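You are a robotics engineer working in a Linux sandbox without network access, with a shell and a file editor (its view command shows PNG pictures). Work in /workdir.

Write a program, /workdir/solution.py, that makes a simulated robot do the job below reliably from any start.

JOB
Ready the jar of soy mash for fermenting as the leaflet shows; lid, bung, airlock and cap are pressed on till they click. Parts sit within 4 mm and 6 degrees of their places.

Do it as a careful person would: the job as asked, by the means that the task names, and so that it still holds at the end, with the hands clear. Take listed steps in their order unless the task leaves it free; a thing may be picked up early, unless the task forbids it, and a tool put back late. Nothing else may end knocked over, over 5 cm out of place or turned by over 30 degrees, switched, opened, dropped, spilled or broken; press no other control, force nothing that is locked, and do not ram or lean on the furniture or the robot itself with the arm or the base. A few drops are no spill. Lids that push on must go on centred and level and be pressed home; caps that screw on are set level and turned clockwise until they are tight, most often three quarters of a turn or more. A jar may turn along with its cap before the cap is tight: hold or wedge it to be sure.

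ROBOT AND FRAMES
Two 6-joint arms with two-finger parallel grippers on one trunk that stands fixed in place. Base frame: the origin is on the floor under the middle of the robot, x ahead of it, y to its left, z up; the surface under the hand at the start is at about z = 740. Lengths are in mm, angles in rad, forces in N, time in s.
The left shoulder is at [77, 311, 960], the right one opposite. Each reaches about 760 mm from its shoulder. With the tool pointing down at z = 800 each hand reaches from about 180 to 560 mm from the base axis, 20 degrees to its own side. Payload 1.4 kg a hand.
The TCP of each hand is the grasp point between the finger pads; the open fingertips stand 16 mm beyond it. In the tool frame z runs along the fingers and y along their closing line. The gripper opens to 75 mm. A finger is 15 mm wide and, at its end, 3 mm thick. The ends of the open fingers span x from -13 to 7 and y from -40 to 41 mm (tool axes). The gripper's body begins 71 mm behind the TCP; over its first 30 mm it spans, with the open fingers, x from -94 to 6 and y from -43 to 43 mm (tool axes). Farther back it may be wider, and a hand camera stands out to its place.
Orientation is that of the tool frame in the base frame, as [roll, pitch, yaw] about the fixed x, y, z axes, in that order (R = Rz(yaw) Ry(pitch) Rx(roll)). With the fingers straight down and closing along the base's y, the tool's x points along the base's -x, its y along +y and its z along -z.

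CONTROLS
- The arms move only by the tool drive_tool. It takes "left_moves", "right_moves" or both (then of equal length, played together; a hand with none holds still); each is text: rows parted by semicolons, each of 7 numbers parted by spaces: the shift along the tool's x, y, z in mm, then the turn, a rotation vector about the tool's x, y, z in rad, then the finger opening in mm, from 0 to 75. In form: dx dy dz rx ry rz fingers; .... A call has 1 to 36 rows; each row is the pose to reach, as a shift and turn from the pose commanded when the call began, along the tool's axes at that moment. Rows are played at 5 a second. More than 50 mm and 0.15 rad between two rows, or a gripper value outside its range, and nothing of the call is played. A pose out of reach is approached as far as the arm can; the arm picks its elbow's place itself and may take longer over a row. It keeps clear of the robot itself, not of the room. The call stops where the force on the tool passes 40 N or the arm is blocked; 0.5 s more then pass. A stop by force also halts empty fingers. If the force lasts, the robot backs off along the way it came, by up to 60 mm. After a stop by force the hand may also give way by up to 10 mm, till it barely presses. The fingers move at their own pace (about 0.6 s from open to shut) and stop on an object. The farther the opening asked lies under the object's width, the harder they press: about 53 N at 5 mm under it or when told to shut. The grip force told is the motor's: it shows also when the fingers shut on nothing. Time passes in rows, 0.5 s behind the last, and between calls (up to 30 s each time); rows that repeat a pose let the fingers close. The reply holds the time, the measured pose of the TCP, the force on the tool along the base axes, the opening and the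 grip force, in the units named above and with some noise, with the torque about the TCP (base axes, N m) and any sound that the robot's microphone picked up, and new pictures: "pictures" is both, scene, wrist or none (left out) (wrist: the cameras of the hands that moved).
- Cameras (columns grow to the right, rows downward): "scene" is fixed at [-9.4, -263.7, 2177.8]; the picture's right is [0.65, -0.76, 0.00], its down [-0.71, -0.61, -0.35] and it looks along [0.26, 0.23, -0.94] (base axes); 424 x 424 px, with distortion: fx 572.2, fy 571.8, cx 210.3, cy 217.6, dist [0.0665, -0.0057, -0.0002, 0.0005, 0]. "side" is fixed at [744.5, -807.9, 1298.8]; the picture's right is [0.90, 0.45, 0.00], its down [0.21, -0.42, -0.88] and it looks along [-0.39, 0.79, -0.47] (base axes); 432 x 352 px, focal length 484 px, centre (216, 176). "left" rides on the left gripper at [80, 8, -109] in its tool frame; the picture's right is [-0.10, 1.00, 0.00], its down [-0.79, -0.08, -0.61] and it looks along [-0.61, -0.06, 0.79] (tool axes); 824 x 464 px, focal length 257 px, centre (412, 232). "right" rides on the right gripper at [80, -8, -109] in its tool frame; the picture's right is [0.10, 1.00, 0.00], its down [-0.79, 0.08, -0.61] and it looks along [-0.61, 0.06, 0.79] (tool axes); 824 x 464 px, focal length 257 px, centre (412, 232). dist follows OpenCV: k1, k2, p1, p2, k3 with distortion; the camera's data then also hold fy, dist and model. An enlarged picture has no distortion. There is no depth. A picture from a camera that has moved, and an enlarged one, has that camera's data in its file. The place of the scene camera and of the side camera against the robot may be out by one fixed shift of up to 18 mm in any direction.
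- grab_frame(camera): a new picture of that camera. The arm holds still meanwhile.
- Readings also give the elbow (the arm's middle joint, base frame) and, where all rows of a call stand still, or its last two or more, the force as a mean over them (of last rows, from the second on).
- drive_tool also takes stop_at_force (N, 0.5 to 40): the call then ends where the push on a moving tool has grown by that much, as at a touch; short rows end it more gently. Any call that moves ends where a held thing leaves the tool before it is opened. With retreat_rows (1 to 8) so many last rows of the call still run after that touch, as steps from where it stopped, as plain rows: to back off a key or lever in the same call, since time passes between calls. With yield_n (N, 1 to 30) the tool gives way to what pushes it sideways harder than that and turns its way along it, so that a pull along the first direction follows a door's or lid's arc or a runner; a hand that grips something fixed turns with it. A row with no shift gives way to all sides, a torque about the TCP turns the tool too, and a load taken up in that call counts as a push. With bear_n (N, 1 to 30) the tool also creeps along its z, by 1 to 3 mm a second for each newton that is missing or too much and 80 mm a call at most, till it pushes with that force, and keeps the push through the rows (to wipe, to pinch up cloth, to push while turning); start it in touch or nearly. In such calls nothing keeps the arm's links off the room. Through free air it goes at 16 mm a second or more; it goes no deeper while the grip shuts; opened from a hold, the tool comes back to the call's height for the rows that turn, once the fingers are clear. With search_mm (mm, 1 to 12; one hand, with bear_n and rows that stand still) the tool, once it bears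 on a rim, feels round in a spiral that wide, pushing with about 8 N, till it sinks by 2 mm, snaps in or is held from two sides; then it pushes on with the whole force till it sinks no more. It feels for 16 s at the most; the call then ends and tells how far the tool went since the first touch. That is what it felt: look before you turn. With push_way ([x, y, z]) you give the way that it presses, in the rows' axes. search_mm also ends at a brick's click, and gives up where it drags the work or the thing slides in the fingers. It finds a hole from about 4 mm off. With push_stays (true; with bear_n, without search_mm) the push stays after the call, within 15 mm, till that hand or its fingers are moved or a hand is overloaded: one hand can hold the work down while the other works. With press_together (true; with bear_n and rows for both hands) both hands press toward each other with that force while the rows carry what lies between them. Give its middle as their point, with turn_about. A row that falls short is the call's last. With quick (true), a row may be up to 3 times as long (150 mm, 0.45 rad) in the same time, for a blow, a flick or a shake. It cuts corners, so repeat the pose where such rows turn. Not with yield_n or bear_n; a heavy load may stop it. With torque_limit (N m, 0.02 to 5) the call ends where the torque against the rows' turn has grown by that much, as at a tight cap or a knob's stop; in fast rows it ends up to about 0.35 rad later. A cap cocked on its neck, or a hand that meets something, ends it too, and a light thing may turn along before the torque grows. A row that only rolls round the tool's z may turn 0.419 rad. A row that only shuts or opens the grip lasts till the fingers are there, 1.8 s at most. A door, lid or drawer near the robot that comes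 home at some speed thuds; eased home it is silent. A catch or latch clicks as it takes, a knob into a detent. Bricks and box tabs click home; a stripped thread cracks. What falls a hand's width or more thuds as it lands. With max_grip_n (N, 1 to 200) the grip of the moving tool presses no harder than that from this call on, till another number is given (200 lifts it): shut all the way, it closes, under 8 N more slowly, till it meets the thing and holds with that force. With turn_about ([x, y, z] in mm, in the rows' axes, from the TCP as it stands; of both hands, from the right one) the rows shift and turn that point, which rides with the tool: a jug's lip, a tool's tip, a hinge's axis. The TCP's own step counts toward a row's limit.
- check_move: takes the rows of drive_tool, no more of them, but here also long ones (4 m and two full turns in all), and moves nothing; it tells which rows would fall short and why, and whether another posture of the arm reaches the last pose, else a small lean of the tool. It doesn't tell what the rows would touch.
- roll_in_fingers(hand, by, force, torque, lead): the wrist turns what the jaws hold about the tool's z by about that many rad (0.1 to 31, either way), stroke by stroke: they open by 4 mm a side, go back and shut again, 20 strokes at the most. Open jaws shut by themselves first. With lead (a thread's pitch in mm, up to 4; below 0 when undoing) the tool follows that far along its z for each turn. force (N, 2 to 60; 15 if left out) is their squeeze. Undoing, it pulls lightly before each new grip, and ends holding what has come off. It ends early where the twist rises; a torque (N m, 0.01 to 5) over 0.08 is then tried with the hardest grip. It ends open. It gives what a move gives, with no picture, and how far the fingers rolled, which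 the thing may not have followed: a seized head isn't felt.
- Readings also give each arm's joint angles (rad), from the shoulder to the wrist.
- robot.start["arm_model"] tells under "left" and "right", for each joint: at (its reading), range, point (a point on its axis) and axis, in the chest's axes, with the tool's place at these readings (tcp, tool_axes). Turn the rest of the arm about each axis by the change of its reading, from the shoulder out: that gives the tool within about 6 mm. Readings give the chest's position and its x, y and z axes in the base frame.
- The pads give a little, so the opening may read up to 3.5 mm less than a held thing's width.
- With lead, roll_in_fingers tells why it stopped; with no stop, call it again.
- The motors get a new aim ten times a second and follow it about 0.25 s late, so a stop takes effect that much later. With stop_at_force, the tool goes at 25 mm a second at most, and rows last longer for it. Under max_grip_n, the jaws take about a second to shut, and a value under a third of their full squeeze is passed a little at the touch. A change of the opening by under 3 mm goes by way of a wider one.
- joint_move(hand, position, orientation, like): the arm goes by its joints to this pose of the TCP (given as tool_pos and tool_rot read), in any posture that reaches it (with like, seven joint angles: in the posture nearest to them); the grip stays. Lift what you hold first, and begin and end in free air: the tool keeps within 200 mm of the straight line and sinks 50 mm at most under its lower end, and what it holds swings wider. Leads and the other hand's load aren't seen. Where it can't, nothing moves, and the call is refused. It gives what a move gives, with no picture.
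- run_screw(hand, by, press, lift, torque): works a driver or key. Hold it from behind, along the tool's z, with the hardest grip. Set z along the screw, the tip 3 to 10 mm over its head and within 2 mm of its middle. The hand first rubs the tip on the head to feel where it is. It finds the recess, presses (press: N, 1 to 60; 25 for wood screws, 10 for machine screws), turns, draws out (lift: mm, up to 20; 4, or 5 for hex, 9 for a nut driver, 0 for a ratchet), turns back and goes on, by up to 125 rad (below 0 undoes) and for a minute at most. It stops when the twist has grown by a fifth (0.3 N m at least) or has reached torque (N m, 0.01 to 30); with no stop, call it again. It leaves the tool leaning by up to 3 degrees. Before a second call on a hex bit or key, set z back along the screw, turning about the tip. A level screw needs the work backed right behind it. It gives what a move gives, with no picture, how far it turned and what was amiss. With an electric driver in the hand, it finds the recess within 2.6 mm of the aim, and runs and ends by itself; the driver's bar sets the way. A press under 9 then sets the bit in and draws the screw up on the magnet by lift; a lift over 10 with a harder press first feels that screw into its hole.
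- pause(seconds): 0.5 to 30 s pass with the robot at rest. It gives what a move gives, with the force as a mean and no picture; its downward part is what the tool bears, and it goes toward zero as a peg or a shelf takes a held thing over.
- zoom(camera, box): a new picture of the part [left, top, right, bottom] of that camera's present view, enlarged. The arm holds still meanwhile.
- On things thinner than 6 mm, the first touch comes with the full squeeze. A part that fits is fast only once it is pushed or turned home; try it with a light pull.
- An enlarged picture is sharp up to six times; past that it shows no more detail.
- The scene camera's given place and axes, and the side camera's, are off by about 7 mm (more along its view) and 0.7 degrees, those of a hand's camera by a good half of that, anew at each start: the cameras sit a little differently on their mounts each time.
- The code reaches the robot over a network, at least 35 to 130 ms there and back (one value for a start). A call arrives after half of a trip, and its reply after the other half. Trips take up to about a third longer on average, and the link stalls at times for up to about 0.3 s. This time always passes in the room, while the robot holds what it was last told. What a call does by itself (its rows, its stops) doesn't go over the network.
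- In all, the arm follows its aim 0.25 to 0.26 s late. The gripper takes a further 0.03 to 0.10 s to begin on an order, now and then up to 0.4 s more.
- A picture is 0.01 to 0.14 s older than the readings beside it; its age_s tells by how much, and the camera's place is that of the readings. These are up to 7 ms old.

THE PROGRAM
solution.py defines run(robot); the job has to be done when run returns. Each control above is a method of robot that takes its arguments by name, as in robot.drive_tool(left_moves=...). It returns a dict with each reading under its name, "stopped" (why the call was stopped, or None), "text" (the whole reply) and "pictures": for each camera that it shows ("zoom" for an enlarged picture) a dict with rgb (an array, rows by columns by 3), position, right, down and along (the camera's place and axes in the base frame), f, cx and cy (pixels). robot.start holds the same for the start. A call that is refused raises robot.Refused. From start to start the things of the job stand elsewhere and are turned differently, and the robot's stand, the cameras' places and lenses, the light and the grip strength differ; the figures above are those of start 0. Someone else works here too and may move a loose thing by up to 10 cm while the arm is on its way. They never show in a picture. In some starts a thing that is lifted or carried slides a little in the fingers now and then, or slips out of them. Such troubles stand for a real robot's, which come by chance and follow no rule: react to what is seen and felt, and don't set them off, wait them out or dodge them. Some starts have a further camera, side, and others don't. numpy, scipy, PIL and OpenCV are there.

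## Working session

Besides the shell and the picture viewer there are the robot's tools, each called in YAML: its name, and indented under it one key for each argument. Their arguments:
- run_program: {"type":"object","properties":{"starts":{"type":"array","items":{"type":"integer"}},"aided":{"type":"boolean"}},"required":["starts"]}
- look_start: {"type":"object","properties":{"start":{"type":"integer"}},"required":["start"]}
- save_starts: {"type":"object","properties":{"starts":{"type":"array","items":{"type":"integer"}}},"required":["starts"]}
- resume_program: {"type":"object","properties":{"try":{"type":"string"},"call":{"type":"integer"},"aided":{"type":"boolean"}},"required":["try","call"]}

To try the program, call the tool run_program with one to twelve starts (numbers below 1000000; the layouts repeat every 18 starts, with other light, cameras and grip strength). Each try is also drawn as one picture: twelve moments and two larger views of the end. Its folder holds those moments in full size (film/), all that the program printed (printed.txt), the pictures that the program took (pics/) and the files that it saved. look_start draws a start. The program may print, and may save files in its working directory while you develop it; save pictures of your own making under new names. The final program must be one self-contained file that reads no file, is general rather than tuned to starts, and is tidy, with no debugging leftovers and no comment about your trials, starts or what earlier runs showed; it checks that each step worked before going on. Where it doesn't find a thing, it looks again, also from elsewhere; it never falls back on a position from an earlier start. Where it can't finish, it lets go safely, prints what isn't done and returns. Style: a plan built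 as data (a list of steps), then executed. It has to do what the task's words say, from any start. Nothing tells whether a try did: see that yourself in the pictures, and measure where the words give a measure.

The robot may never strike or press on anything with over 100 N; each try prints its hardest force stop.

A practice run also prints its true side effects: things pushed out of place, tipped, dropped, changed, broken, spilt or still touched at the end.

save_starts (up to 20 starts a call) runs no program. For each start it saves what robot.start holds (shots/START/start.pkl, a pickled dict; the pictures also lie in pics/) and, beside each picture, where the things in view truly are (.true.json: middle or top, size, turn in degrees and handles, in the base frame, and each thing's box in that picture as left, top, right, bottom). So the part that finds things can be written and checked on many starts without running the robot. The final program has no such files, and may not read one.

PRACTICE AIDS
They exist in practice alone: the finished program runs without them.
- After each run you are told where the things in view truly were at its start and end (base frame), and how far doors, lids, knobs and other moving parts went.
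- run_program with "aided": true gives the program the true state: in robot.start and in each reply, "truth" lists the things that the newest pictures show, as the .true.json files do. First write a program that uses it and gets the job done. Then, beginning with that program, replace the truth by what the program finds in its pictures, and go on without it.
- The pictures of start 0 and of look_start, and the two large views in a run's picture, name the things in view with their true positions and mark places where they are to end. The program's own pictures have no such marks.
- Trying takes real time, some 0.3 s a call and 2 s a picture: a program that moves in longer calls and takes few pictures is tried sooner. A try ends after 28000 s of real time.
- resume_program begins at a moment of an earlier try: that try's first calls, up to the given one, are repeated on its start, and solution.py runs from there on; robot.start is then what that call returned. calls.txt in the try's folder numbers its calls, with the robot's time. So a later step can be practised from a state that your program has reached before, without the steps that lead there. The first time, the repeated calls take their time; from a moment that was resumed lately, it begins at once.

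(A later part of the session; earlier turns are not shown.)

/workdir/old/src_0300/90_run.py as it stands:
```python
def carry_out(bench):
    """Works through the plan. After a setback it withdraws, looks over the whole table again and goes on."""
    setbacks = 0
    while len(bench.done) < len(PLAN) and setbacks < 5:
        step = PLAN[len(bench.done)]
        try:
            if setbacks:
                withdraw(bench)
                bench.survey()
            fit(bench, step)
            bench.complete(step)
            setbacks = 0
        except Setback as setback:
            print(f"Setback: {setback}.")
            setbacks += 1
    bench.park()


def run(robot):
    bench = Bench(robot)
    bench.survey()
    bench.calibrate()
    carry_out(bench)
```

```bash
cd /workdir; cat src/70_planning.py; cat t11.py
```

```text
# ---------------------------------------------------------------------------------- planning

GAPE = 10.0  # by how much the fingers stand wider than a part, before they take it
AWKWARD = 12.0  # the cost from which it may pay to lay a part down and take it anew


@dataclass(frozen=True, eq=False)
class Hold:
    """A way to hold a part: at a site, with the tool pitched against the part's axis."""

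    site: Site
    pitch: float

    def tool(self, pose, spin):
        rotation = pose.rotation @ tool_rotation(spin, self.pitch)
        return Pose(pose.at(self.site.height) + rotation @ ([0, self.site.aside, 0] - GRIP_POINT), rotation)


@dataclass
class Transfer:
    """Which arm takes a part how, and the tool's poses where it picks it up and lets it go."""

    cost: float
    arm: Arm
    hold: Hold
    pick: Pose
    place: Pose
    final: bool = True


def possible_holds(part):
    """The holds in which only the pads touch the part."""
    holds = [Hold(site, pitch * DEGREE) for site in part.sites for pitch in range(-180, 180, 6)]
    lifted = Pose(UP * 1000)
    return [hold for hold in holds
            if clearance(hand_cloud(hold.site.width + GAPE), [hold.tool(lifted, 0.0)], [(part.shape, lifted)])[0] > 0]


def likeness(tool, other):
    """One for the same tool pose, fading within some 40 mm and 20 degrees."""
    return np.exp(8 * ((tool.rotation * other.rotation).sum() - 3) - (length(tool.position - other.position) / 40) ** 2)


def rate_holds(bench, arm, part, pose, holds, gape=GAPE, hover=HOVER):
    """For each hold that can be had with a part at a pose: its cost and the tool's pose, at the best spin."""
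    spins = np.arctan2(pose.axis[1], pose.axis[0]) + all_round(30)
    obstacles = [(body, frame) for body, frame in bench.obstacles(without=part)
                 if length(frame.position - pose.position) < 260 + body.size]
    rated = {}
    for hold in holds:
        tools, costs = [], []
        for tool in (hold.tool(pose, spin) for spin in spins):
            if tool.axis[2] > -0.03 or abs(tool.rotation[2, 1]) > 0.45:
                continue
            joints = arm.reach(tool)
            above = None if joints is None else arm.reach(raised(tool, hover))
            if above is not None:
                spare = np.minimum(arm.chain.spare(joints), arm.chain.spare(above)).clip(0.05)
                tools.append(tool)
                costs.append(((0.15 / spare) ** 2).sum() + 0.4 * (joints[4] - np.pi / 2) ** 2 + 0.2 * joints[5] ** 2
                             + (tool.rotation[2, 1] / 0.3) ** 2 + (min(tool.position[1] * arm.outward - 50, 0) / 120) ** 2
                             + 2 * sum(likeness(tool, tried) for tried in bench.tried))
        if tools:
            cloud = hand_cloud(hold.site.width + gape)
            gaps = clearance(cloud, tools + [raised(tool, 20) for tool in tools], obstacles).reshape(2, -1).min(0)
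            costs = np.where(gaps > 0, costs + 4 / (2 + abs(gaps)), np.inf)
            if np.isfinite(costs.min()):
                rated[hold] = costs.min(), tools[costs.argmin()]
    return rated


def over_base(bench, step, height):
    """The upright pose of a step's part over the mouth of its base, with its foot at a height."""
    return Pose(bench.pose(step.base).at(step.entry) + UP * (height - step.entry))


def staging_poses(bench, arm, part):
    """Poses in which a part could be laid down on bare table, to be taken anew."""
    obstacles = bench.obstacles(without=part)
    places = [np.array([x, y * arm.outward, TABLE]) for x in (280, 330, 380, 430) for y in range(0, 560, 40)]
    room = [min(body.distance(frame.inward(place + 8 * UP + 55 * heading(all_round(12)))).min()
                for body, frame in obstacles) for place in places]
    places = [place for place, gap in zip(places, room) if gap > 25]
    places.sort(key=lambda place: length(place - [340, 330 * arm.outward, TABLE]))
    return [resting(part.shape, place, axis, TABLE + 1) for place in places[:12:3] for axis in tilted_axes(part.rests, 12)]


def rate_places(bench, arm, step, holds):
    """For each hold in which an arm can do a step: its cost and the tool's pose where the part may be let go."""
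    rated = rate_holds(bench, arm, step.part, over_base(bench, step, step.seat + step.slide), holds, 6, step.depth + 35)
    return {hold: (cost + hold.site.cost + ((hold.pitch - 0.6) / 0.35) ** 2, tool) for hold, (cost, tool) in rated.items()}


def plan_transfer(bench, step):
    """The best way to bring a part to its place; if no one hold serves at both ends, to a better pose on the table."""
    part, holds = step.part, possible_holds(step.part)
    places = {arm: rate_places(bench, arm, step, holds) for arm in bench.arms}
    transfers = [Transfer(cost + places[arm][hold][0], arm, hold, tool, places[arm][hold][1]) for arm in bench.arms
                 for hold, (cost, tool) in rate_holds(bench, arm, part, bench.pose(part), places[arm]).items()]
    for arm in bench.arms if all(transfer.cost > AWKWARD for transfer in transfers) else []:
        picks = rate_holds(bench, arm, part, bench.pose(part), holds)
        for pose in staging_poses(bench, arm, part) if picks else []:
            onward = [cost + places[heir][hold][0] for heir in bench.arms
                      for hold, (cost, _) in rate_holds(bench, heir, part, pose, places[heir]).items()]
            for hold, (cost, tool) in (rate_holds(bench, arm, part, pose, picks) if onward else {}).items():
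                cost += picks[hold][0] + min(onward) + AWKWARD / 2
                transfers.append(Transfer(cost, arm, hold, picks[hold][1], tool, final=False))
    if not transfers:
        raise Setback(f"the {part.name} cannot be taken as it lies")
    return min(transfers, key=lambda transfer: transfer.cost)


def share_seen(eye, points, screens):
    return 1 - np.any([body.hides(pose.inward(eye), pose.inward(points)) for body, pose in screens], 0).mean()


def watch_post(bench, step, transfer):
    """A pose for the free hand from which it sees the part meet its base, across the working hand's view."""
    worker, watcher, part, base = transfer.arm, transfer.arm.partner, step.part.shape, step.base.shape
    held, working = over_base(bench, step, step.entry + 3), transfer.place.moved(UP * (step.depth + 3))
    screens = [(body, pose) for body, pose in bench.screens(step.base) if body is not part]
    screens += hand_screens(working) + [(Fingers(transfer.hold.site.width), working)]
    sights = [(held.outward(part.skin), screens)] + [
        (bench.pose(step.base).outward(base.skin[base.skin[:, 2] >= share * base.height]), screens + [(part, held)])
        for share in (0, 0.7)]
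    passed = transfer.place, working, worker.tool, raised(working)
    obstacles = bench.obstacles() + [(HAND, tool) for tool in passed]
    links = np.vstack([worker.chain.links(worker.nearest(tool, worker.true_joints)) for tool in passed])
    own_view = unit(held.position - (working * worker.rig.seat).position)
    posts = []
    for azimuth, elevation, distance in itertools.product(np.arange(-130, 31, 10) * DEGREE * watcher.outward,
                                                          np.array([18, 28, 38, 50]) * DEGREE, (300, 360)):
        view = heading(azimuth) * np.cos(elevation) - UP * np.sin(elevation)
        eye, rotation = held.position - distance * view, tool_rotation(azimuth, 58 * DEGREE - elevation)
        tool = Pose(eye - rotation @ watcher.rig.seat.position, rotation)
        joints = watcher.reach(tool)
        if joints is None or min(clearance(hand_cloud(75), [tool], obstacles)[0], watcher.elbow_room(joints, links)) < 20:
            continue
        seen = np.prod([0.05 + share_seen(eye, points, hiding) for points, hiding in sights])
        effort = distance / 2000 + length(tool.position - watcher.tool.position) / 5000
        posts.append((seen * length(np.cross(own_view, view)) * np.cos(elevation) * np.exp(-2 * effort), tool))
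    if not posts:
        raise Setback(f"there is no place from which to watch the {step.base.name}")
    return most_promising(posts, 1)[0]
from ld import *
import main
class Fake:
    Refused=KeyError
    def __init__(s,st): s.start=st
def fake_send(self,aims,**o):
    self.joints=aims[-1].copy();self.rows=getattr(self,'rows',0)+len(aims)
Arm.send=fake_send;Arm.anchor=lambda s:None
def desc(arm,t):
    z=t.axis;return 'az%4.0f p%3.0f q%s'%(np.arctan2(z[1],z[0])/DEGREE,np.arccos(-z[2])/DEGREE,arm.chain.solve(t).round(1))
for run in sys.argv[1:]:
  d=log(run);main.take_overview=lambda r,cam,rig,posture=None:View(d['over'],rig)
  B=Bench(Fake(d['start']));t0=time.time();B.survey();print(run,'survey %.0fs'%(time.time()-t0),[t.name for t in B.SEARCH_ORDER+[SLEEVE] if t not in B.marks])
  for step in PLAN:
    for k in range(3):
      t0=time.time();T=None
      try:
        T=plan_transfer(B,step);t1=time.time()
        T.arm.opening=75;B.move(T.arm,raised(T.pick));T.arm.load=step.part;T.arm.load_seat=T.pick.inverse()*B.marks[step.part].pose;T.arm.width=T.hold.site.width
        B.move(T.arm,T.place.moved(UP*(step.entry+25-step.seat-step.slide)));t2=time.time()
        W=watch_post(B,step,T) if T.final else T.arm.partner.parking;B.move(T.arm.partner,W);T.arm.load=None
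      except Setback as e:
        print(step.part.name,e)
        for a in B.arms: a.load=None
        B.marks[step.part]=Landmark(over_base(B,step,step.seat));B.complete(step);break
      print('%-8s'%step.part.name[-8:],T.arm.side[0],'F' if T.final else 's','c%.1f h%.0f/%.0f ph%4.0f'%(T.cost,T.hold.site.height,T.hold.site.aside,T.hold.pitch/DEGREE),desc(T.arm,T.pick)[:12],'|',desc(T.arm,T.place)[:12],'W',W.position.round(),desc(T.arm.partner,W)[:12],'%.1f %.1f %.1f'%(t1-t0,t2-t1,time.time()-t2))
      if T.final: B.marks[step.part]=Landmark(over_base(B,step,step.seat));B.complete(step);break
      B.marks[step.part]=Landmark(T.place*T.arm.load_seat)
```

```bash
cd /workdir; cat src/60_bench.py; cat src/80_work.py src/90_run.py
```

```text
# ---------------------------------------------------------------------------------- the bench

HOVER = 45
SLACK = 12.0  # how far from its last place a loose thing is looked for
SURPRISING = 30.0  # the squared distance, in standard deviations, from which a match belies a landmark
TOUCHING = -1000  # added to the margin of a way that would touch something


def raised(tool, height=HOVER):
    """A tool pose, lifted in the plane between its jaws."""
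    jaws = tool.rotation[:, 1]
    return tool.moved(height * unit(UP - jaws * jaws[2]))


def clearance(cloud, tools, obstacles):
    """For each tool pose, the room that a cloud of points has to spare; farther from the fingertips it needs more."""
    points = np.array([tool.outward(cloud) for tool in tools])
    gaps = points[..., 2] - TABLE
    for body, pose in obstacles:
        gaps = np.minimum(gaps, body.distance(pose.inward(points)))
    return (gaps - 1 - 0.05 * np.maximum(16 - cloud[:, 2], 0)).min(1)


def route_margin(tools, gaps):
    """How much more room a way has than is wanted, which grows with the distance from its ends."""
    places = np.array([tool.position for tool in tools])
    from_ends = length(places - places[[0, -1], None])
    wanted = gaps[[0, -1], None] + 0.15 * from_ends
    touches = (gaps < np.minimum(wanted[0], 0)) & (from_ends.min(0) > 12)
    return (gaps - wanted.min(0).clip(max=25)).min() + TOUCHING * touches.any()


def zoom_box(view, points, margin):
    """The part of a picture that holds some points and a margin in mm, enlarged six times at the most."""
    pixels = view.project(points)[0].clip(0, view.size)
    low, high = pixels.min(0), pixels.max(0)
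    half = np.clip(((high - low + 2 * margin / view.grain(points.mean(0))) / view.size).max(), 1 / 6, 1) * view.size / 2
    middle = np.clip((low + high) / 2, half, view.size - half)
    return [round(float(value)) for value in (*(middle - half), *(middle + half))]


def seats_after(steps):
    """The jar and the parts that some steps put on it, with the heights of their feet over the table."""
    seats = {JAR: 0.0}
    for step in steps:
        if step.base in seats:
            seats[step.part] = seats[step.base] + step.seat
    return seats


def stacked(seats):
    """The shape of some parts together."""
    return Shape(*[outline + [0, seat] for thing, seat in seats.items() if not thing.shape.clear for outline in thing.shape.outlines])


class Bench:
    """Knows where everything is, looks with the cameras and moves the arms clear of it all."""

    SEARCH_ORDER = [LID, PLATE, RING, *WEIGHTS, CAP, FLOAT, BUNG, HIGH_POST, LOW_POST, AIRLOCK, THERMOMETER]

    def __init__(self, robot):
        self.robot = robot
        self.arms = [Arm(robot, side) for side in ("left", "right")]
        self.arms[0].partner, self.arms[1].partner = self.arms[::-1]
        self.scene = FixedRig(robot.start["pictures"]["scene"])
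        self.calibration = Calibration([self.scene] + [arm.rig for arm in self.arms])
        self.overview, self.fixtures = None, []
        self.marks, self.done = {}, []
        self.tried = []  # the tool poses used in this step
        self.suspect = None  # a place that a close look has not borne out; the next search passes it over

    def pose(self, thing):
        for arm in self.arms:
            if arm.load is thing:
                return arm.tool * arm.load_seat
        return self.marks[thing].pose

    @property
    def assembly(self):
        return seats_after(self.done)

    @property
    def clicked(self):
        return any(arm.clicked for arm in self.arms)

    def forget_clicks(self):
        for arm in self.arms:
            arm.clicked = False

    def stand(self, thing, position, doubt=2.0):
        """Gives a thing a new landmark, upright and at a well known height."""
        self.marks[thing] = Landmark(Pose(position), doubt, 0.7, 0.007)

    def shift_assembly(self, leader, shift):
        """Where the jar or a part on it was found to have moved, all the rest has gone along."""
        if leader in self.assembly and length(shift) > 4:
            for thing in [*self.assembly, SLEEVE]:
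                if thing in self.marks and thing is not leader:
                    self.stand(thing, self.pose(thing).position + shift * [1, 1, 0], 4)

    def complete(self, step):
        self.stand(step.part, self.pose(step.part).position)
        self.done.append(step)
        self.tried = []
        self.forget_clicks()

    def obstacles(self, without=None):
        bulk = {JAR: GLASS, CAP: TOWER if CAP in self.assembly else CAP.shape}
        return TRUNK + self.fixtures + [(bulk.get(thing, thing.shape), self.pose(thing))
                                        for thing in self.marks if thing is not without]

    def screens(self, seen):
        """What can hide a thing. The sleeve is too faint to be measured through the glass."""
        return [(GLASS if (thing, seen) == (JAR, SLEEVE) else thing.shape, self.pose(thing))
                for thing in self.marks if thing is not seen and not thing.shape.clear]

    def adjust(self):
        self.calibration.adjust()
        self.fixtures = self.overview.fixtures()

    def survey(self):
        """Parks the arms and finds everything anew from above, except for the jar if that is still in its place."""
        self.park()
        self.overview = Survey(take_overview(self.robot, "scene", self.scene))
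        self.overview.find_boards()
        kept = [arm.load for arm in self.arms] + [*self.assembly, SLEEVE] * self.jar_in_place()
        self.marks = {thing: mark for thing, mark in self.marks.items() if thing in kept}
        self.search(self.overview)

    def seek(self, thing):
        """Makes sure that a thing's place is known; if need be, the hands' cameras look down on the table for it."""
        for arm, lookout in [(arm, arm.lookouts[i]) for i in range(3) for arm in self.arms if not arm.load]:
            if thing not in self.marks:
                self.move(arm.partner, arm.partner.parking)
                self.move(arm, lookout)
                survey = Survey(take_overview(self.robot, arm.side, arm.rig, arm.posture))
                survey.view.screens.append((Fingers(arm.width), arm.tool))
                self.search(survey)
        if thing not in self.marks:
            raise Setback(f"the {thing.name} is not to be seen")

    def jar_in_place(self):
        if not self.assembly.keys() <= self.marks.keys():
            return False
        shapes = stacked(seats_after(self.done)), stacked(seats_after(PLAN[:len(self.done) + 1]))
        return any(match.quality > 0.55 for shape in shapes
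                   for match in find_shape(self.overview.view, shape, self.pose(JAR), 5, 3, 0.01))

    def search(self, survey):
        """Finds the things whose places are not known in a picture from above."""
        for thing in self.marks:
            survey.strike(thing.shape, self.pose(thing))
        if JAR not in self.marks:
            self.find_loose(survey, LID, 0.8)  # first, as it looks much like the jar
            self.find_assembly(survey)
        if JAR in self.marks:
            survey.strike(GLASS, self.pose(JAR))
            self.find_sleeve(survey)
        for step in PLAN[len(self.done):][:1]:
            if step.base in self.marks:
                survey.strike(step.part.shape, Pose(self.pose(step.base).at(step.seat)))
        for thing in self.SEARCH_ORDER:
            if thing is RING:
                survey.find_leaflet()
            self.find_loose(survey, thing, 0.4 if survey is self.overview else 0.6)
        self.suspect = None
        self.adjust()

    def enter(self, survey, thing, shape, mark, match):
        self.marks[thing] = mark
        self.calibration.add(survey.view, mark, match)
        survey.strike(shape, match.pose)
        survey.view.screens.append((shape, mark.pose))

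    def find_loose(self, survey, thing, least_quality):
        if thing in self.marks or thing in self.assembly:
            return
        match = survey.search(thing.shape, thing.colour.likeness(survey.tints), thing.rests)
        if match.quality >= least_quality:
            mark = self.overview.landmark(survey.view, thing.shape, match.pose, 25 * DEGREE)
            if self.suspect is None or length(mark.pose.at(thing.shape.middle) - self.suspect) > 12:
                self.enter(survey, thing, thing.shape, mark, match)

    def find_assembly(self, survey):
        """Finds the jar with all that is on it."""
        shape = stacked(self.assembly)
        likeness = np.max([thing.colour.likeness(survey.tints) for thing in self.assembly if thing.shape.radius > 25], 0)
        match = survey.search(shape, likeness, [0], 0.02)
        if match is not NO_MATCH:
            jar = Pose(set_down(survey.view, shape, turned(shape, match.pose, UP), TABLE + shape.corners[:, 1].min()).position)
            for thing, seat in self.assembly.items():
                self.stand(thing, jar.at(seat), 8)
            self.enter(survey, JAR, shape, Landmark(jar, 20, 0.5, 0.003), match)

    def find_sleeve(self, survey):
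        jar = self.pose(JAR)
        match = NO_MATCH if SLEEVE in self.marks else survey.search_sleeve(jar)
        if match is not NO_MATCH:
            place = jar.position + SLEEVE_OFFSET * unit((match.pose.position - jar.position) * [1, 1, 0])
            self.enter(survey, SLEEVE, SLEEVE.shape, Landmark(Pose(place), 20, 0.5, 0.003), match)

    def frame(self, arm):
        """The geometry of the picture that a hand's camera would take now."""
        return View(self.robot.start["pictures"][arm.side], arm.rig, arm.posture)

    def photograph(self, arm, box):
        return View(self.robot.zoom(camera=arm.side, box=box)["pictures"]["zoom"], arm.rig, arm.posture)

    def calibrate(self):
        """Seats each hand's camera by its fingertips, and has it look over the table from several sides."""
        for arm in self.arms:
            tips = arm.tool.outward(np.vstack([Fingers(arm.width).section(side, 0) for side in (1, -1)]))
            shift = find_fingertips(self.photograph(arm, zoom_box(self.frame(arm), tips, 20)), arm.tool, arm.width)
            if shift is not None:
                arm.rig.rough_seat = arm.rig.rough_seat.moved(shift @ arm.tool.rotation)
            for lookout in arm.lookouts:
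                self.move(arm, lookout)
                self.look(arm)
            self.move(arm, arm.parking)

    def look(self, arm, wanted=(), loose=False):
        """Measures all that a hand's camera shows around the wanted things; gives the quality of each sighting."""
        frame = self.frame(arm)
        box = [0, 0, *frame.size.tolist()]
        if wanted:
            doubt = max(self.calibration.uncertainty(frame, self.marks[thing]).diagonal()[:3].max() for thing in wanted) ** 0.5
            points = np.vstack([self.pose(thing).outward(thing.shape.skin) for thing in wanted])
            leeway = max(SLACK + 2 * abs(thing.shape.bulk - thing.shape.middle) for thing in wanted) if loose else 0
            box = zoom_box(frame, points, 3 + 3 * doubt + leeway)
        view = self.photograph(arm, box)
        hands = [(Fingers(hand.width), hand.tool) for hand in self.arms] + hand_screens(arm.partner.tool)
        found = {}
        for thing in sorted(self.marks, key=lambda thing: (thing not in wanted, -thing.shape.size)):
            view.screens = hands + self.screens(thing)
            middle, skin = self.pose(thing).at(thing.shape.middle), self.pose(thing).outward(thing.shape.skin)
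            if view.grain(middle) > thing.shape.size / 14 or view.shows(skin).mean() < (0.15 if thing in wanted else 0.5):
                continue
            match = self.sight_loose(view, thing) if loose and thing in wanted else self.sight(view, thing)
            if match.quality > (0.4 if thing in wanted else 0.55):
                self.calibration.add(view, self.marks[thing], match)
                found[thing] = match.quality
                if len(found) < 3 and not wanted:
                    self.adjust()
        view.rgb = None
        self.adjust()
        return found

    def matches(self, view, thing, slack=0.0):
        """The matches for a thing as far around its landmark as that is uncertain, and some slack more."""
        mark = self.marks[thing]
        covariance, ray = self.calibration.uncertainty(view, mark), unit(mark.pose.position - view.pose.position)
        spread = np.sqrt(covariance.diagonal())
        return find_shape(view, thing.shape, mark.pose, min(3 * spread[:3].max() + slack, 45),
                          np.sqrt(ray @ covariance[:3, :3] @ ray) + slack / 4, np.median(spread[3:]) + slack / 400)

    def sight(self, view, thing):
        """The best match for a thing that agrees with its landmark."""
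        rated = [(match, self.calibration.surprise(view, self.marks[thing], match)) for match in self.matches(view, thing)]
        rated = [(match.quality - surprise / 300, match) for match, surprise in rated if surprise < SURPRISING]
        return max(rated, key=lambda result: result[0], default=(0, NO_MATCH))[1]

    def sight_loose(self, view, thing):
        """The best match for a thing that may have shifted or tipped; if it has, it gets a new landmark."""
        mark, shape = self.marks[thing], thing.shape
        match = best_of(self.matches(view, thing, SLACK))
        grounded = shape.lowest(mark.pose)[2] < BOARD_TOP + 15
        if grounded and (match.quality < 0.8 or len(thing.rests) > 1):
            floor = self.overview.floor(view, shape, mark.pose)[0]
            rival = best_of(find_resting(view, shape, mark.pose.at(shape.bulk), thing.rests, floor))
            match = rival if rival.quality > match.quality + 0.03 else match
        if match.quality < 0.6:
            return NO_MATCH
        if mark not in self.calibration.landmarks or self.calibration.surprise(view, mark, match) > SURPRISING:
            self.marks[thing] = (self.overview.landmark(view, shape, match.pose, 4 * DEGREE) if grounded
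                                 else Landmark(match.pose, 20, 4, 0.25))
        return match

    def lift(self, arm, least):
        """Raises a hand straight up, until it and its load are clear of all things; an empty hand then opens."""
        tools = [raised(arm.tool, min(height, HOVER)).moved(UP * max(height - HOVER, 0)) for height in range(least, 140, 5)]
        tools = list(itertools.takewhile(lambda tool: arm.reach(tool) is not None, tools)) or tools[:1]
        gaps = clearance(arm.cloud if arm.load else HAND_SWEEP, tools, self.obstacles(without=arm.load))
        arm.glide(tools[np.argmax(gaps.clip(max=15))], 6)
        if not arm.load and arm.opening < 75:
            arm.set_fingers(75)

    def route(self, arm, goal, joints):
        """The margin and the stations of the lowest way to a pose that keeps an arm and its load well clear."""
        other, cloud = arm.partner, arm.cloud
        surroundings, links = (self.obstacles(without=arm.load), [(HAND, other.tool)]), other.chain.links(other.true_joints)
< truncated 20 characters > None, -np.inf
        for detour, level in itertools.product(([], [arm.chain.solve(arm.parking)]), TABLE + np.arange(0, 360, 40)):
            up, over = (arm.nearest(pose.moved(UP * max(level - pose.position[2], 0)), near)
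                        for pose, near in ((arm.tool, arm.true_joints), (goal, joints)))
            legs = list(itertools.pairwise([arm.true_joints, up, *detour, over, joints]))
            path = np.vstack([np.linspace(start, end, int(length((end - start) * arm.LEVERS) / 12) + 2) for start, end in legs])
            tools = [arm.chain.lay_out(between)[0] for between in path]
            gaps = [clearance(cloud, tools, obstacles) for obstacles in surroundings]
            gaps.append(np.array([arm.elbow_room(between, links) for between in path]))
            margin = min(route_margin(tools, some) for some in gaps)
            if margin > most + 1:
                best, most = [end for start, end in legs if abs(end - start).max() > 0.005], margin
            if most > -2:
                break
        return most, best

    def move(self, arm, goal, make_way=True):
        """Takes a hand to a pose; the other hand is parked if it is in the way."""
        joints = arm.chain.solve(goal)
        if joints is None:
            raise Setback(f"the {arm.side} arm cannot reach that far")
        if abs(joints - arm.true_joints).max() < 0.025:
            return
        margin, stations = self.route(arm, goal, joints)
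        if margin < TOUCHING / 2 and make_way:
            self.move(arm.partner, arm.partner.parking, make_way=False)
            margin, stations = self.route(arm, goal, joints)
        if margin < TOUCHING / 2 and goal is not arm.parking:
            raise Setback(f"the {arm.side} arm has no clear way")
        arm.travel(stations)

    def park(self):
        for arm in sorted(self.arms, key=lambda arm: -arm.tool.position[2]):
            self.move(arm, arm.parking)
# ---------------------------------------------------------------------------------- the work

def take(bench, step):
    """Measures a part from close by and picks it up; gives the transfer that this begins."""
    part = step.part
    for _ in range(4):
        before = bench.pose(part)
        bench.suspect = before.at(part.shape.middle)
        transfer = plan_transfer(bench, step)
        arm = transfer.arm
        bench.tried.append(transfer.pick)
        bench.move(arm, raised(transfer.pick))
        if part not in bench.look(arm, [part], loose=True):
            raise Setback(f"the {part.name} is not where it was")
        bench.suspect = None
        change = misfit(before, bench.pose(part))
        if length(change[:3]) < 6 and length(change[3:]) < 6 * DEGREE:
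            break
    tool, site = transfer.pick.carried(before, bench.pose(part)), transfer.hold.site
    arm.opening = site.width + GAPE
    arm.glide(raised(tool, 30))
    arm.glide(tool, 5)
    arm.settle(tool, GRIP_POINT, 1.0)
    if not arm.grips(site):
        raise Setback(f"the fingers missed the {part.name}")
    arm.load, arm.load_seat, arm.hold, arm.misses = part, arm.tool.inverse() * bench.pose(part), transfer.hold, 0
    lift_load(bench, arm)
    bench.forget_clicks()
    return transfer


def lift_load(bench, arm):
    """Lifts the load clear of all things; one that does not come along is let go."""
    part = arm.load
    if not arm.comes_loose():
        release(bench, arm)
        raise Setback(f"the {part.name} is stuck")
    bench.lift(arm, 25)


def resume(bench, step):
    """The transfer that goes on with a part still in a hand. One that cannot be fitted, or made out, is laid down."""
    for arm in bench.arms:
        if arm.load:
            for cost, tool in rate_places(bench, arm, step, [arm.hold] if arm.misses < 2 else []).values():
                return Transfer(cost, arm, arm.hold, arm.tool, tool)
            put_aside(bench, arm)
    return None


def release(bench, arm):
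    """Lets go of the load, opening as far as there is room, and lifts the hand off it."""
    part, obstacles = arm.load, bench.obstacles(without=arm.load)
    bench.marks[part] = Landmark(bench.pose(part), 5, 5, 0.15)
    arm.load = None
    roomy = [gape for gape in (14, 20) if clearance(hand_cloud(arm.width + gape), [arm.tool], obstacles)[0] > 3]
    arm.set_fingers(arm.width + max(roomy, default=8))
    if arm.width < arm.opening - 4:
        raise Setback(f"the fingers do not open from the {part.name}")
    bench.lift(arm, 25)


def lay_down(bench, arm, tool):
    bench.move(arm, raised(tool))
    arm.glide(tool, 5)
    release(bench, arm)


def put_aside(bench, arm):
    """Lays the load on bare table."""
    places = [place for pose in staging_poses(bench, arm, arm.load)
              for place in rate_holds(bench, arm, arm.load, pose, [arm.hold]).values()]
    if not places:
        raise Setback(f"there is no room for the {arm.load.name}")
    lay_down(bench, arm, min(places, key=lambda place: place[0])[1])


def watch(bench, arm, step, doubt):
    """Measures the held part and its base afresh with both hands' cameras; where these disagree, again and more widely."""
    expected, things = bench.pose(step.base).position, [step.base, step.part]
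    for first, doubt, witnesses in (arm, doubt, 2), (arm.partner, doubt + 3, 2), (arm, doubt + 5, 1):
        bench.marks[step.part] = Landmark(bench.pose(step.part), doubt, doubt, 1.5 * DEGREE * doubt)
        bench.stand(step.base, expected, doubt)
        looks = [bench.look(hand, things) for hand in (first, first.partner)]
        quality = {thing: max(found.get(thing, 0) for found in looks) for thing in things}
        if min(quality.values()) > 0.6 and sum(step.part in found for found in looks) >= witnesses:
            arm.load_seat = arm.tool.inverse() * bench.marks[step.part].pose
            return bench.shift_assembly(step.base, bench.pose(step.base).position - expected)
    missing = min(things, key=quality.get)
    if missing is step.base:
        del bench.marks[missing]
    else:
        arm.misses += 1
    raise Setback(f"the {missing.name} is not to be seen")


def tool_for(bench, arm, pose):
    """The tool pose that brings the load to a pose."""
    return arm.tool.carried(bench.pose(arm.load), pose)


def align(bench, arm, step):
    """Brings the held part upright and centred, just over the mouth of its base."""
    for tolerance in 0.6, 0.7, 0.8, 1.0, 1.2, 1.5, 2.0:
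        goal = tool_for(bench, arm, over_base(bench, step, step.entry + 4))
        if length(goal.position - arm.tool.position) > 4:
            arm.glide(goal, 4)
        arm.settle(goal, arm.load_seat.position)
        watch(bench, arm, step, 1.5)
        miss = misfit(bench.pose(step.part), over_base(bench, step, step.entry + 4))
        if length(miss[:2]) < tolerance and -4 < miss[2] < 3 and length(miss[3:]) < 2.5 * DEGREE:
            return
    raise Setback(f"the {step.part.name} does not come into line")


def lower(bench, arm, step):
    """Lowers the held part into its base and tells whether it went in.

    A part that clicks stops short of its catch; any other goes as deep as there is room for the fingers.
    """
    def depth():
        return over_base(bench, step, step.entry).position[2] - bench.pose(step.part).position[2]

    depths = step.depth + np.arange(1 if step.press else step.slide + 1)
    tools = [tool_for(bench, arm, over_base(bench, step, height)) for height in step.entry - depths]
    gaps = clearance(hand_cloud(arm.width + 9), [tool.moved(-5 * UP) for tool in tools], bench.obstacles(without=step.part))
    last = max(np.cumprod(gaps > 0).sum() - 1, 0)
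    for _ in range(3):
        if depths[last] - depth() > 10 and depth() > 2:
            arm.glide(tools[last], 3)
        elif depths[last] - depth() > 1.5:
            arm.dip(min(depths[last] - depth(), 8))
    return depth() > min(depths[last] / 2, depths[last] - 2.5)


def approach(bench, step, transfer):
    """Takes the working hand over the base of a step, and the other to where it can watch."""
    bench.tried.append(transfer.place)
    bench.move(transfer.arm, transfer.place.moved(UP * (step.depth + 25)))
    bench.move(transfer.arm.partner, watch_post(bench, step, transfer))


def insert(bench, step, transfer):
    """Carries the held part to its base, puts it in and lets go."""
    arm = transfer.arm
    approach(bench, step, transfer)
    watch(bench, arm, step, 5)
    arm.glide(tool_for(bench, arm, over_base(bench, step, step.entry + 14)))
    for _ in range(4):
        align(bench, arm, step)
        if lower(bench, arm, step) or not arm.comes_loose():
            return release(bench, arm)
        arm.glide(tool_for(bench, arm, over_base(bench, step, step.entry + 10)), 4)
        watch(bench, arm, step, 3)
    raise Setback(f"the {step.part.name} does not go in")


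def check(bench, arm, step, proud=0.0):
    """Measures whether a part sits in its place, or at most so far proud of it; a no is measured twice.

    A part that is not seen on its base at all is no longer among the known things.
    """
    for hands, doubt in ((arm, arm.partner), 2.5), ((arm.partner, arm), 6):
        expected = over_base(bench, step, step.seat + proud / 3)
        bench.marks[step.part] = Landmark(expected, doubt, doubt + proud / 3, 1.5 * DEGREE * doubt)
        quality = max(bench.look(hand, [step.part, step.base]).get(step.part, 0) for hand in hands)
        miss = misfit(over_base(bench, step, step.seat), bench.pose(step.part))
        seen = quality > 0.6 and miss[2] > -4
        if seen and length(miss[:2]) < 4 and miss[2] < 3 + proud and length(miss[3:]) < (8 if proud else 5) * DEGREE:
            return True
    if not seen:
        del bench.marks[step.part]
    return False


def poise(bench, arm, step):
    """Brings a hand over a part at a pitch at which its fingertips can reach into a cup, unless it stands so."""
    if not 26 * DEGREE < np.pi - arm.tool.tilt < 46 * DEGREE:
        holds = [Hold(Site(step.part.shape.height + 20, step.press.span), pitch * DEGREE) for pitch in (36, 42, 48)]
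        for _, tool in list(rate_holds(bench, arm, step.part, over_base(bench, step, step.seat), holds, hover=25).values())[:1]:
            bench.move(arm, tool)
            bench.look(arm, [step.part, step.base])


def press_home(bench, arm, step):
    """Presses on the middle of a part with the fingertips, harder each time, until it clicks.

    A grip or a push off the middle could pry the bung loose at the moment when a part above it snaps in.
    """
    poise(bench, arm, step)
    arm.set_fingers(step.press.span)
    for height, tolerance in (step.part.shape.height + 9, 1.5), (step.press.height + 4, 0.6):
        over = arm.tool.moved(bench.pose(step.part).at(height) - arm.tool.outward(FINGERTIP))
        arm.glide(over, 4)
        arm.settle(over, FINGERTIP, tolerance)
    arm.dip(arm.tool.outward(FINGERTIP)[2] - over_base(bench, step, step.seat).at(step.press.height)[2])
    for force in step.press.forces:
        if not bench.clicked:
            with contextlib.suppress(Setback):
                arm.press(force)
    bench.lift(arm, 20)


def secure(bench, arm, step):
    """Tells whether a part that was let go is home: seen in its place, or heard to click when pressed there."""
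    if not step.press:
        return check(bench, arm, step)
    if not bench.clicked and check(bench, arm, step, step.entry - step.seat - 4.5):
        press_home(bench, arm, step)
    if bench.clicked:
        bench.stand(step.part, over_base(bench, step, step.seat).position)
    return bench.clicked


def inspect(bench, step):
    """Takes both hands to where they see the place of a part, and gives the one that could press on it."""
    bench.marks[step.part] = Landmark(over_base(bench, step, step.seat))
    places = [Transfer(cost, arm, hold, tool, tool) for arm in bench.arms
              for hold, (cost, tool) in rate_places(bench, arm, step, possible_holds(step.part)).items()]
    if not places:
        raise Setback(f"the {step.base.name} is out of reach")
    transfer = min(places, key=lambda place: place.cost)
    approach(bench, step, transfer)
    return transfer.arm


def fit(bench, step):
    """Does one step of the plan. A part that is nowhere on the table may be in its place already."""
    bench.seek(step.base)
    if step.part not in bench.marks and secure(bench, inspect(bench, step), step):
        return
    bench.seek(step.part)
    for _ in range(5):
        transfer = resume(bench, step) or take(bench, step)
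        if not transfer.final:
            lay_down(bench, transfer.arm, transfer.place)
            continue
        insert(bench, step, transfer)
        if secure(bench, transfer.arm, step):
            return
        if step.part not in bench.marks:
            break
    raise Setback(f"the {step.part.name} does not stay in its place")


def withdraw(bench):
    """Frees the hands after a setback. A part that is still well held stays in its hand."""
    for arm in bench.arms:
        if arm.load and not arm.grips(arm.hold.site):
            del bench.marks[arm.load]
            arm.load = None
        if arm.load:
            lift_load(bench, arm)
            continue
        if arm.opening == 0:
            arm.set_fingers(arm.width + 8)
        bench.lift(arm, 10)
# ---------------------------------------------------------------------------------- the job

TROUBLES = Setback, ValueError, ArithmeticError, cv2.error


def persist(bench, action, *arguments):
    """Tries an action until it works, and tells whether it did. Each new try starts from a fresh survey."""
    for setbacks in range(6):
        try:
            if setbacks:
                withdraw(bench)
                bench.survey()
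            action(bench, *arguments)
            return True
        except (*TROUBLES, bench.robot.Refused) as trouble:
            print(f"Setback: {trouble}.")
    return False


def prepare(bench):
    if bench.overview is None:
        bench.survey()
    bench.calibrate()
    bench.seek(JAR)


def finish(bench):
    """Lays down what a hand still holds, and takes both hands clear."""
    for arm in bench.arms:
        if arm.load:
            put_aside(bench, arm)
    bench.park()


def carry_out(bench, plan):
    for step in plan:
        if not persist(bench, fit, step):
            return
        bench.complete(step)


def report(bench, cleared):
    undone = [str(step) for step in PLAN[len(bench.done):]]
    if sum(arm.latches for arm in bench.arms) < sum(bool(step.press) for step in bench.done):
        undone.append("press home a part that was heard to pop loose again")
    if not cleared:
        undone.append("take the hands clear")
    print("Not done: " + "; ".join(undone) + "." if undone else "The jar is ready.")


def run(robot):
    bench = Bench(robot)
    if persist(bench, prepare):
        carry_out(bench, PLAN)
    report(bench, persist(bench, finish))
```

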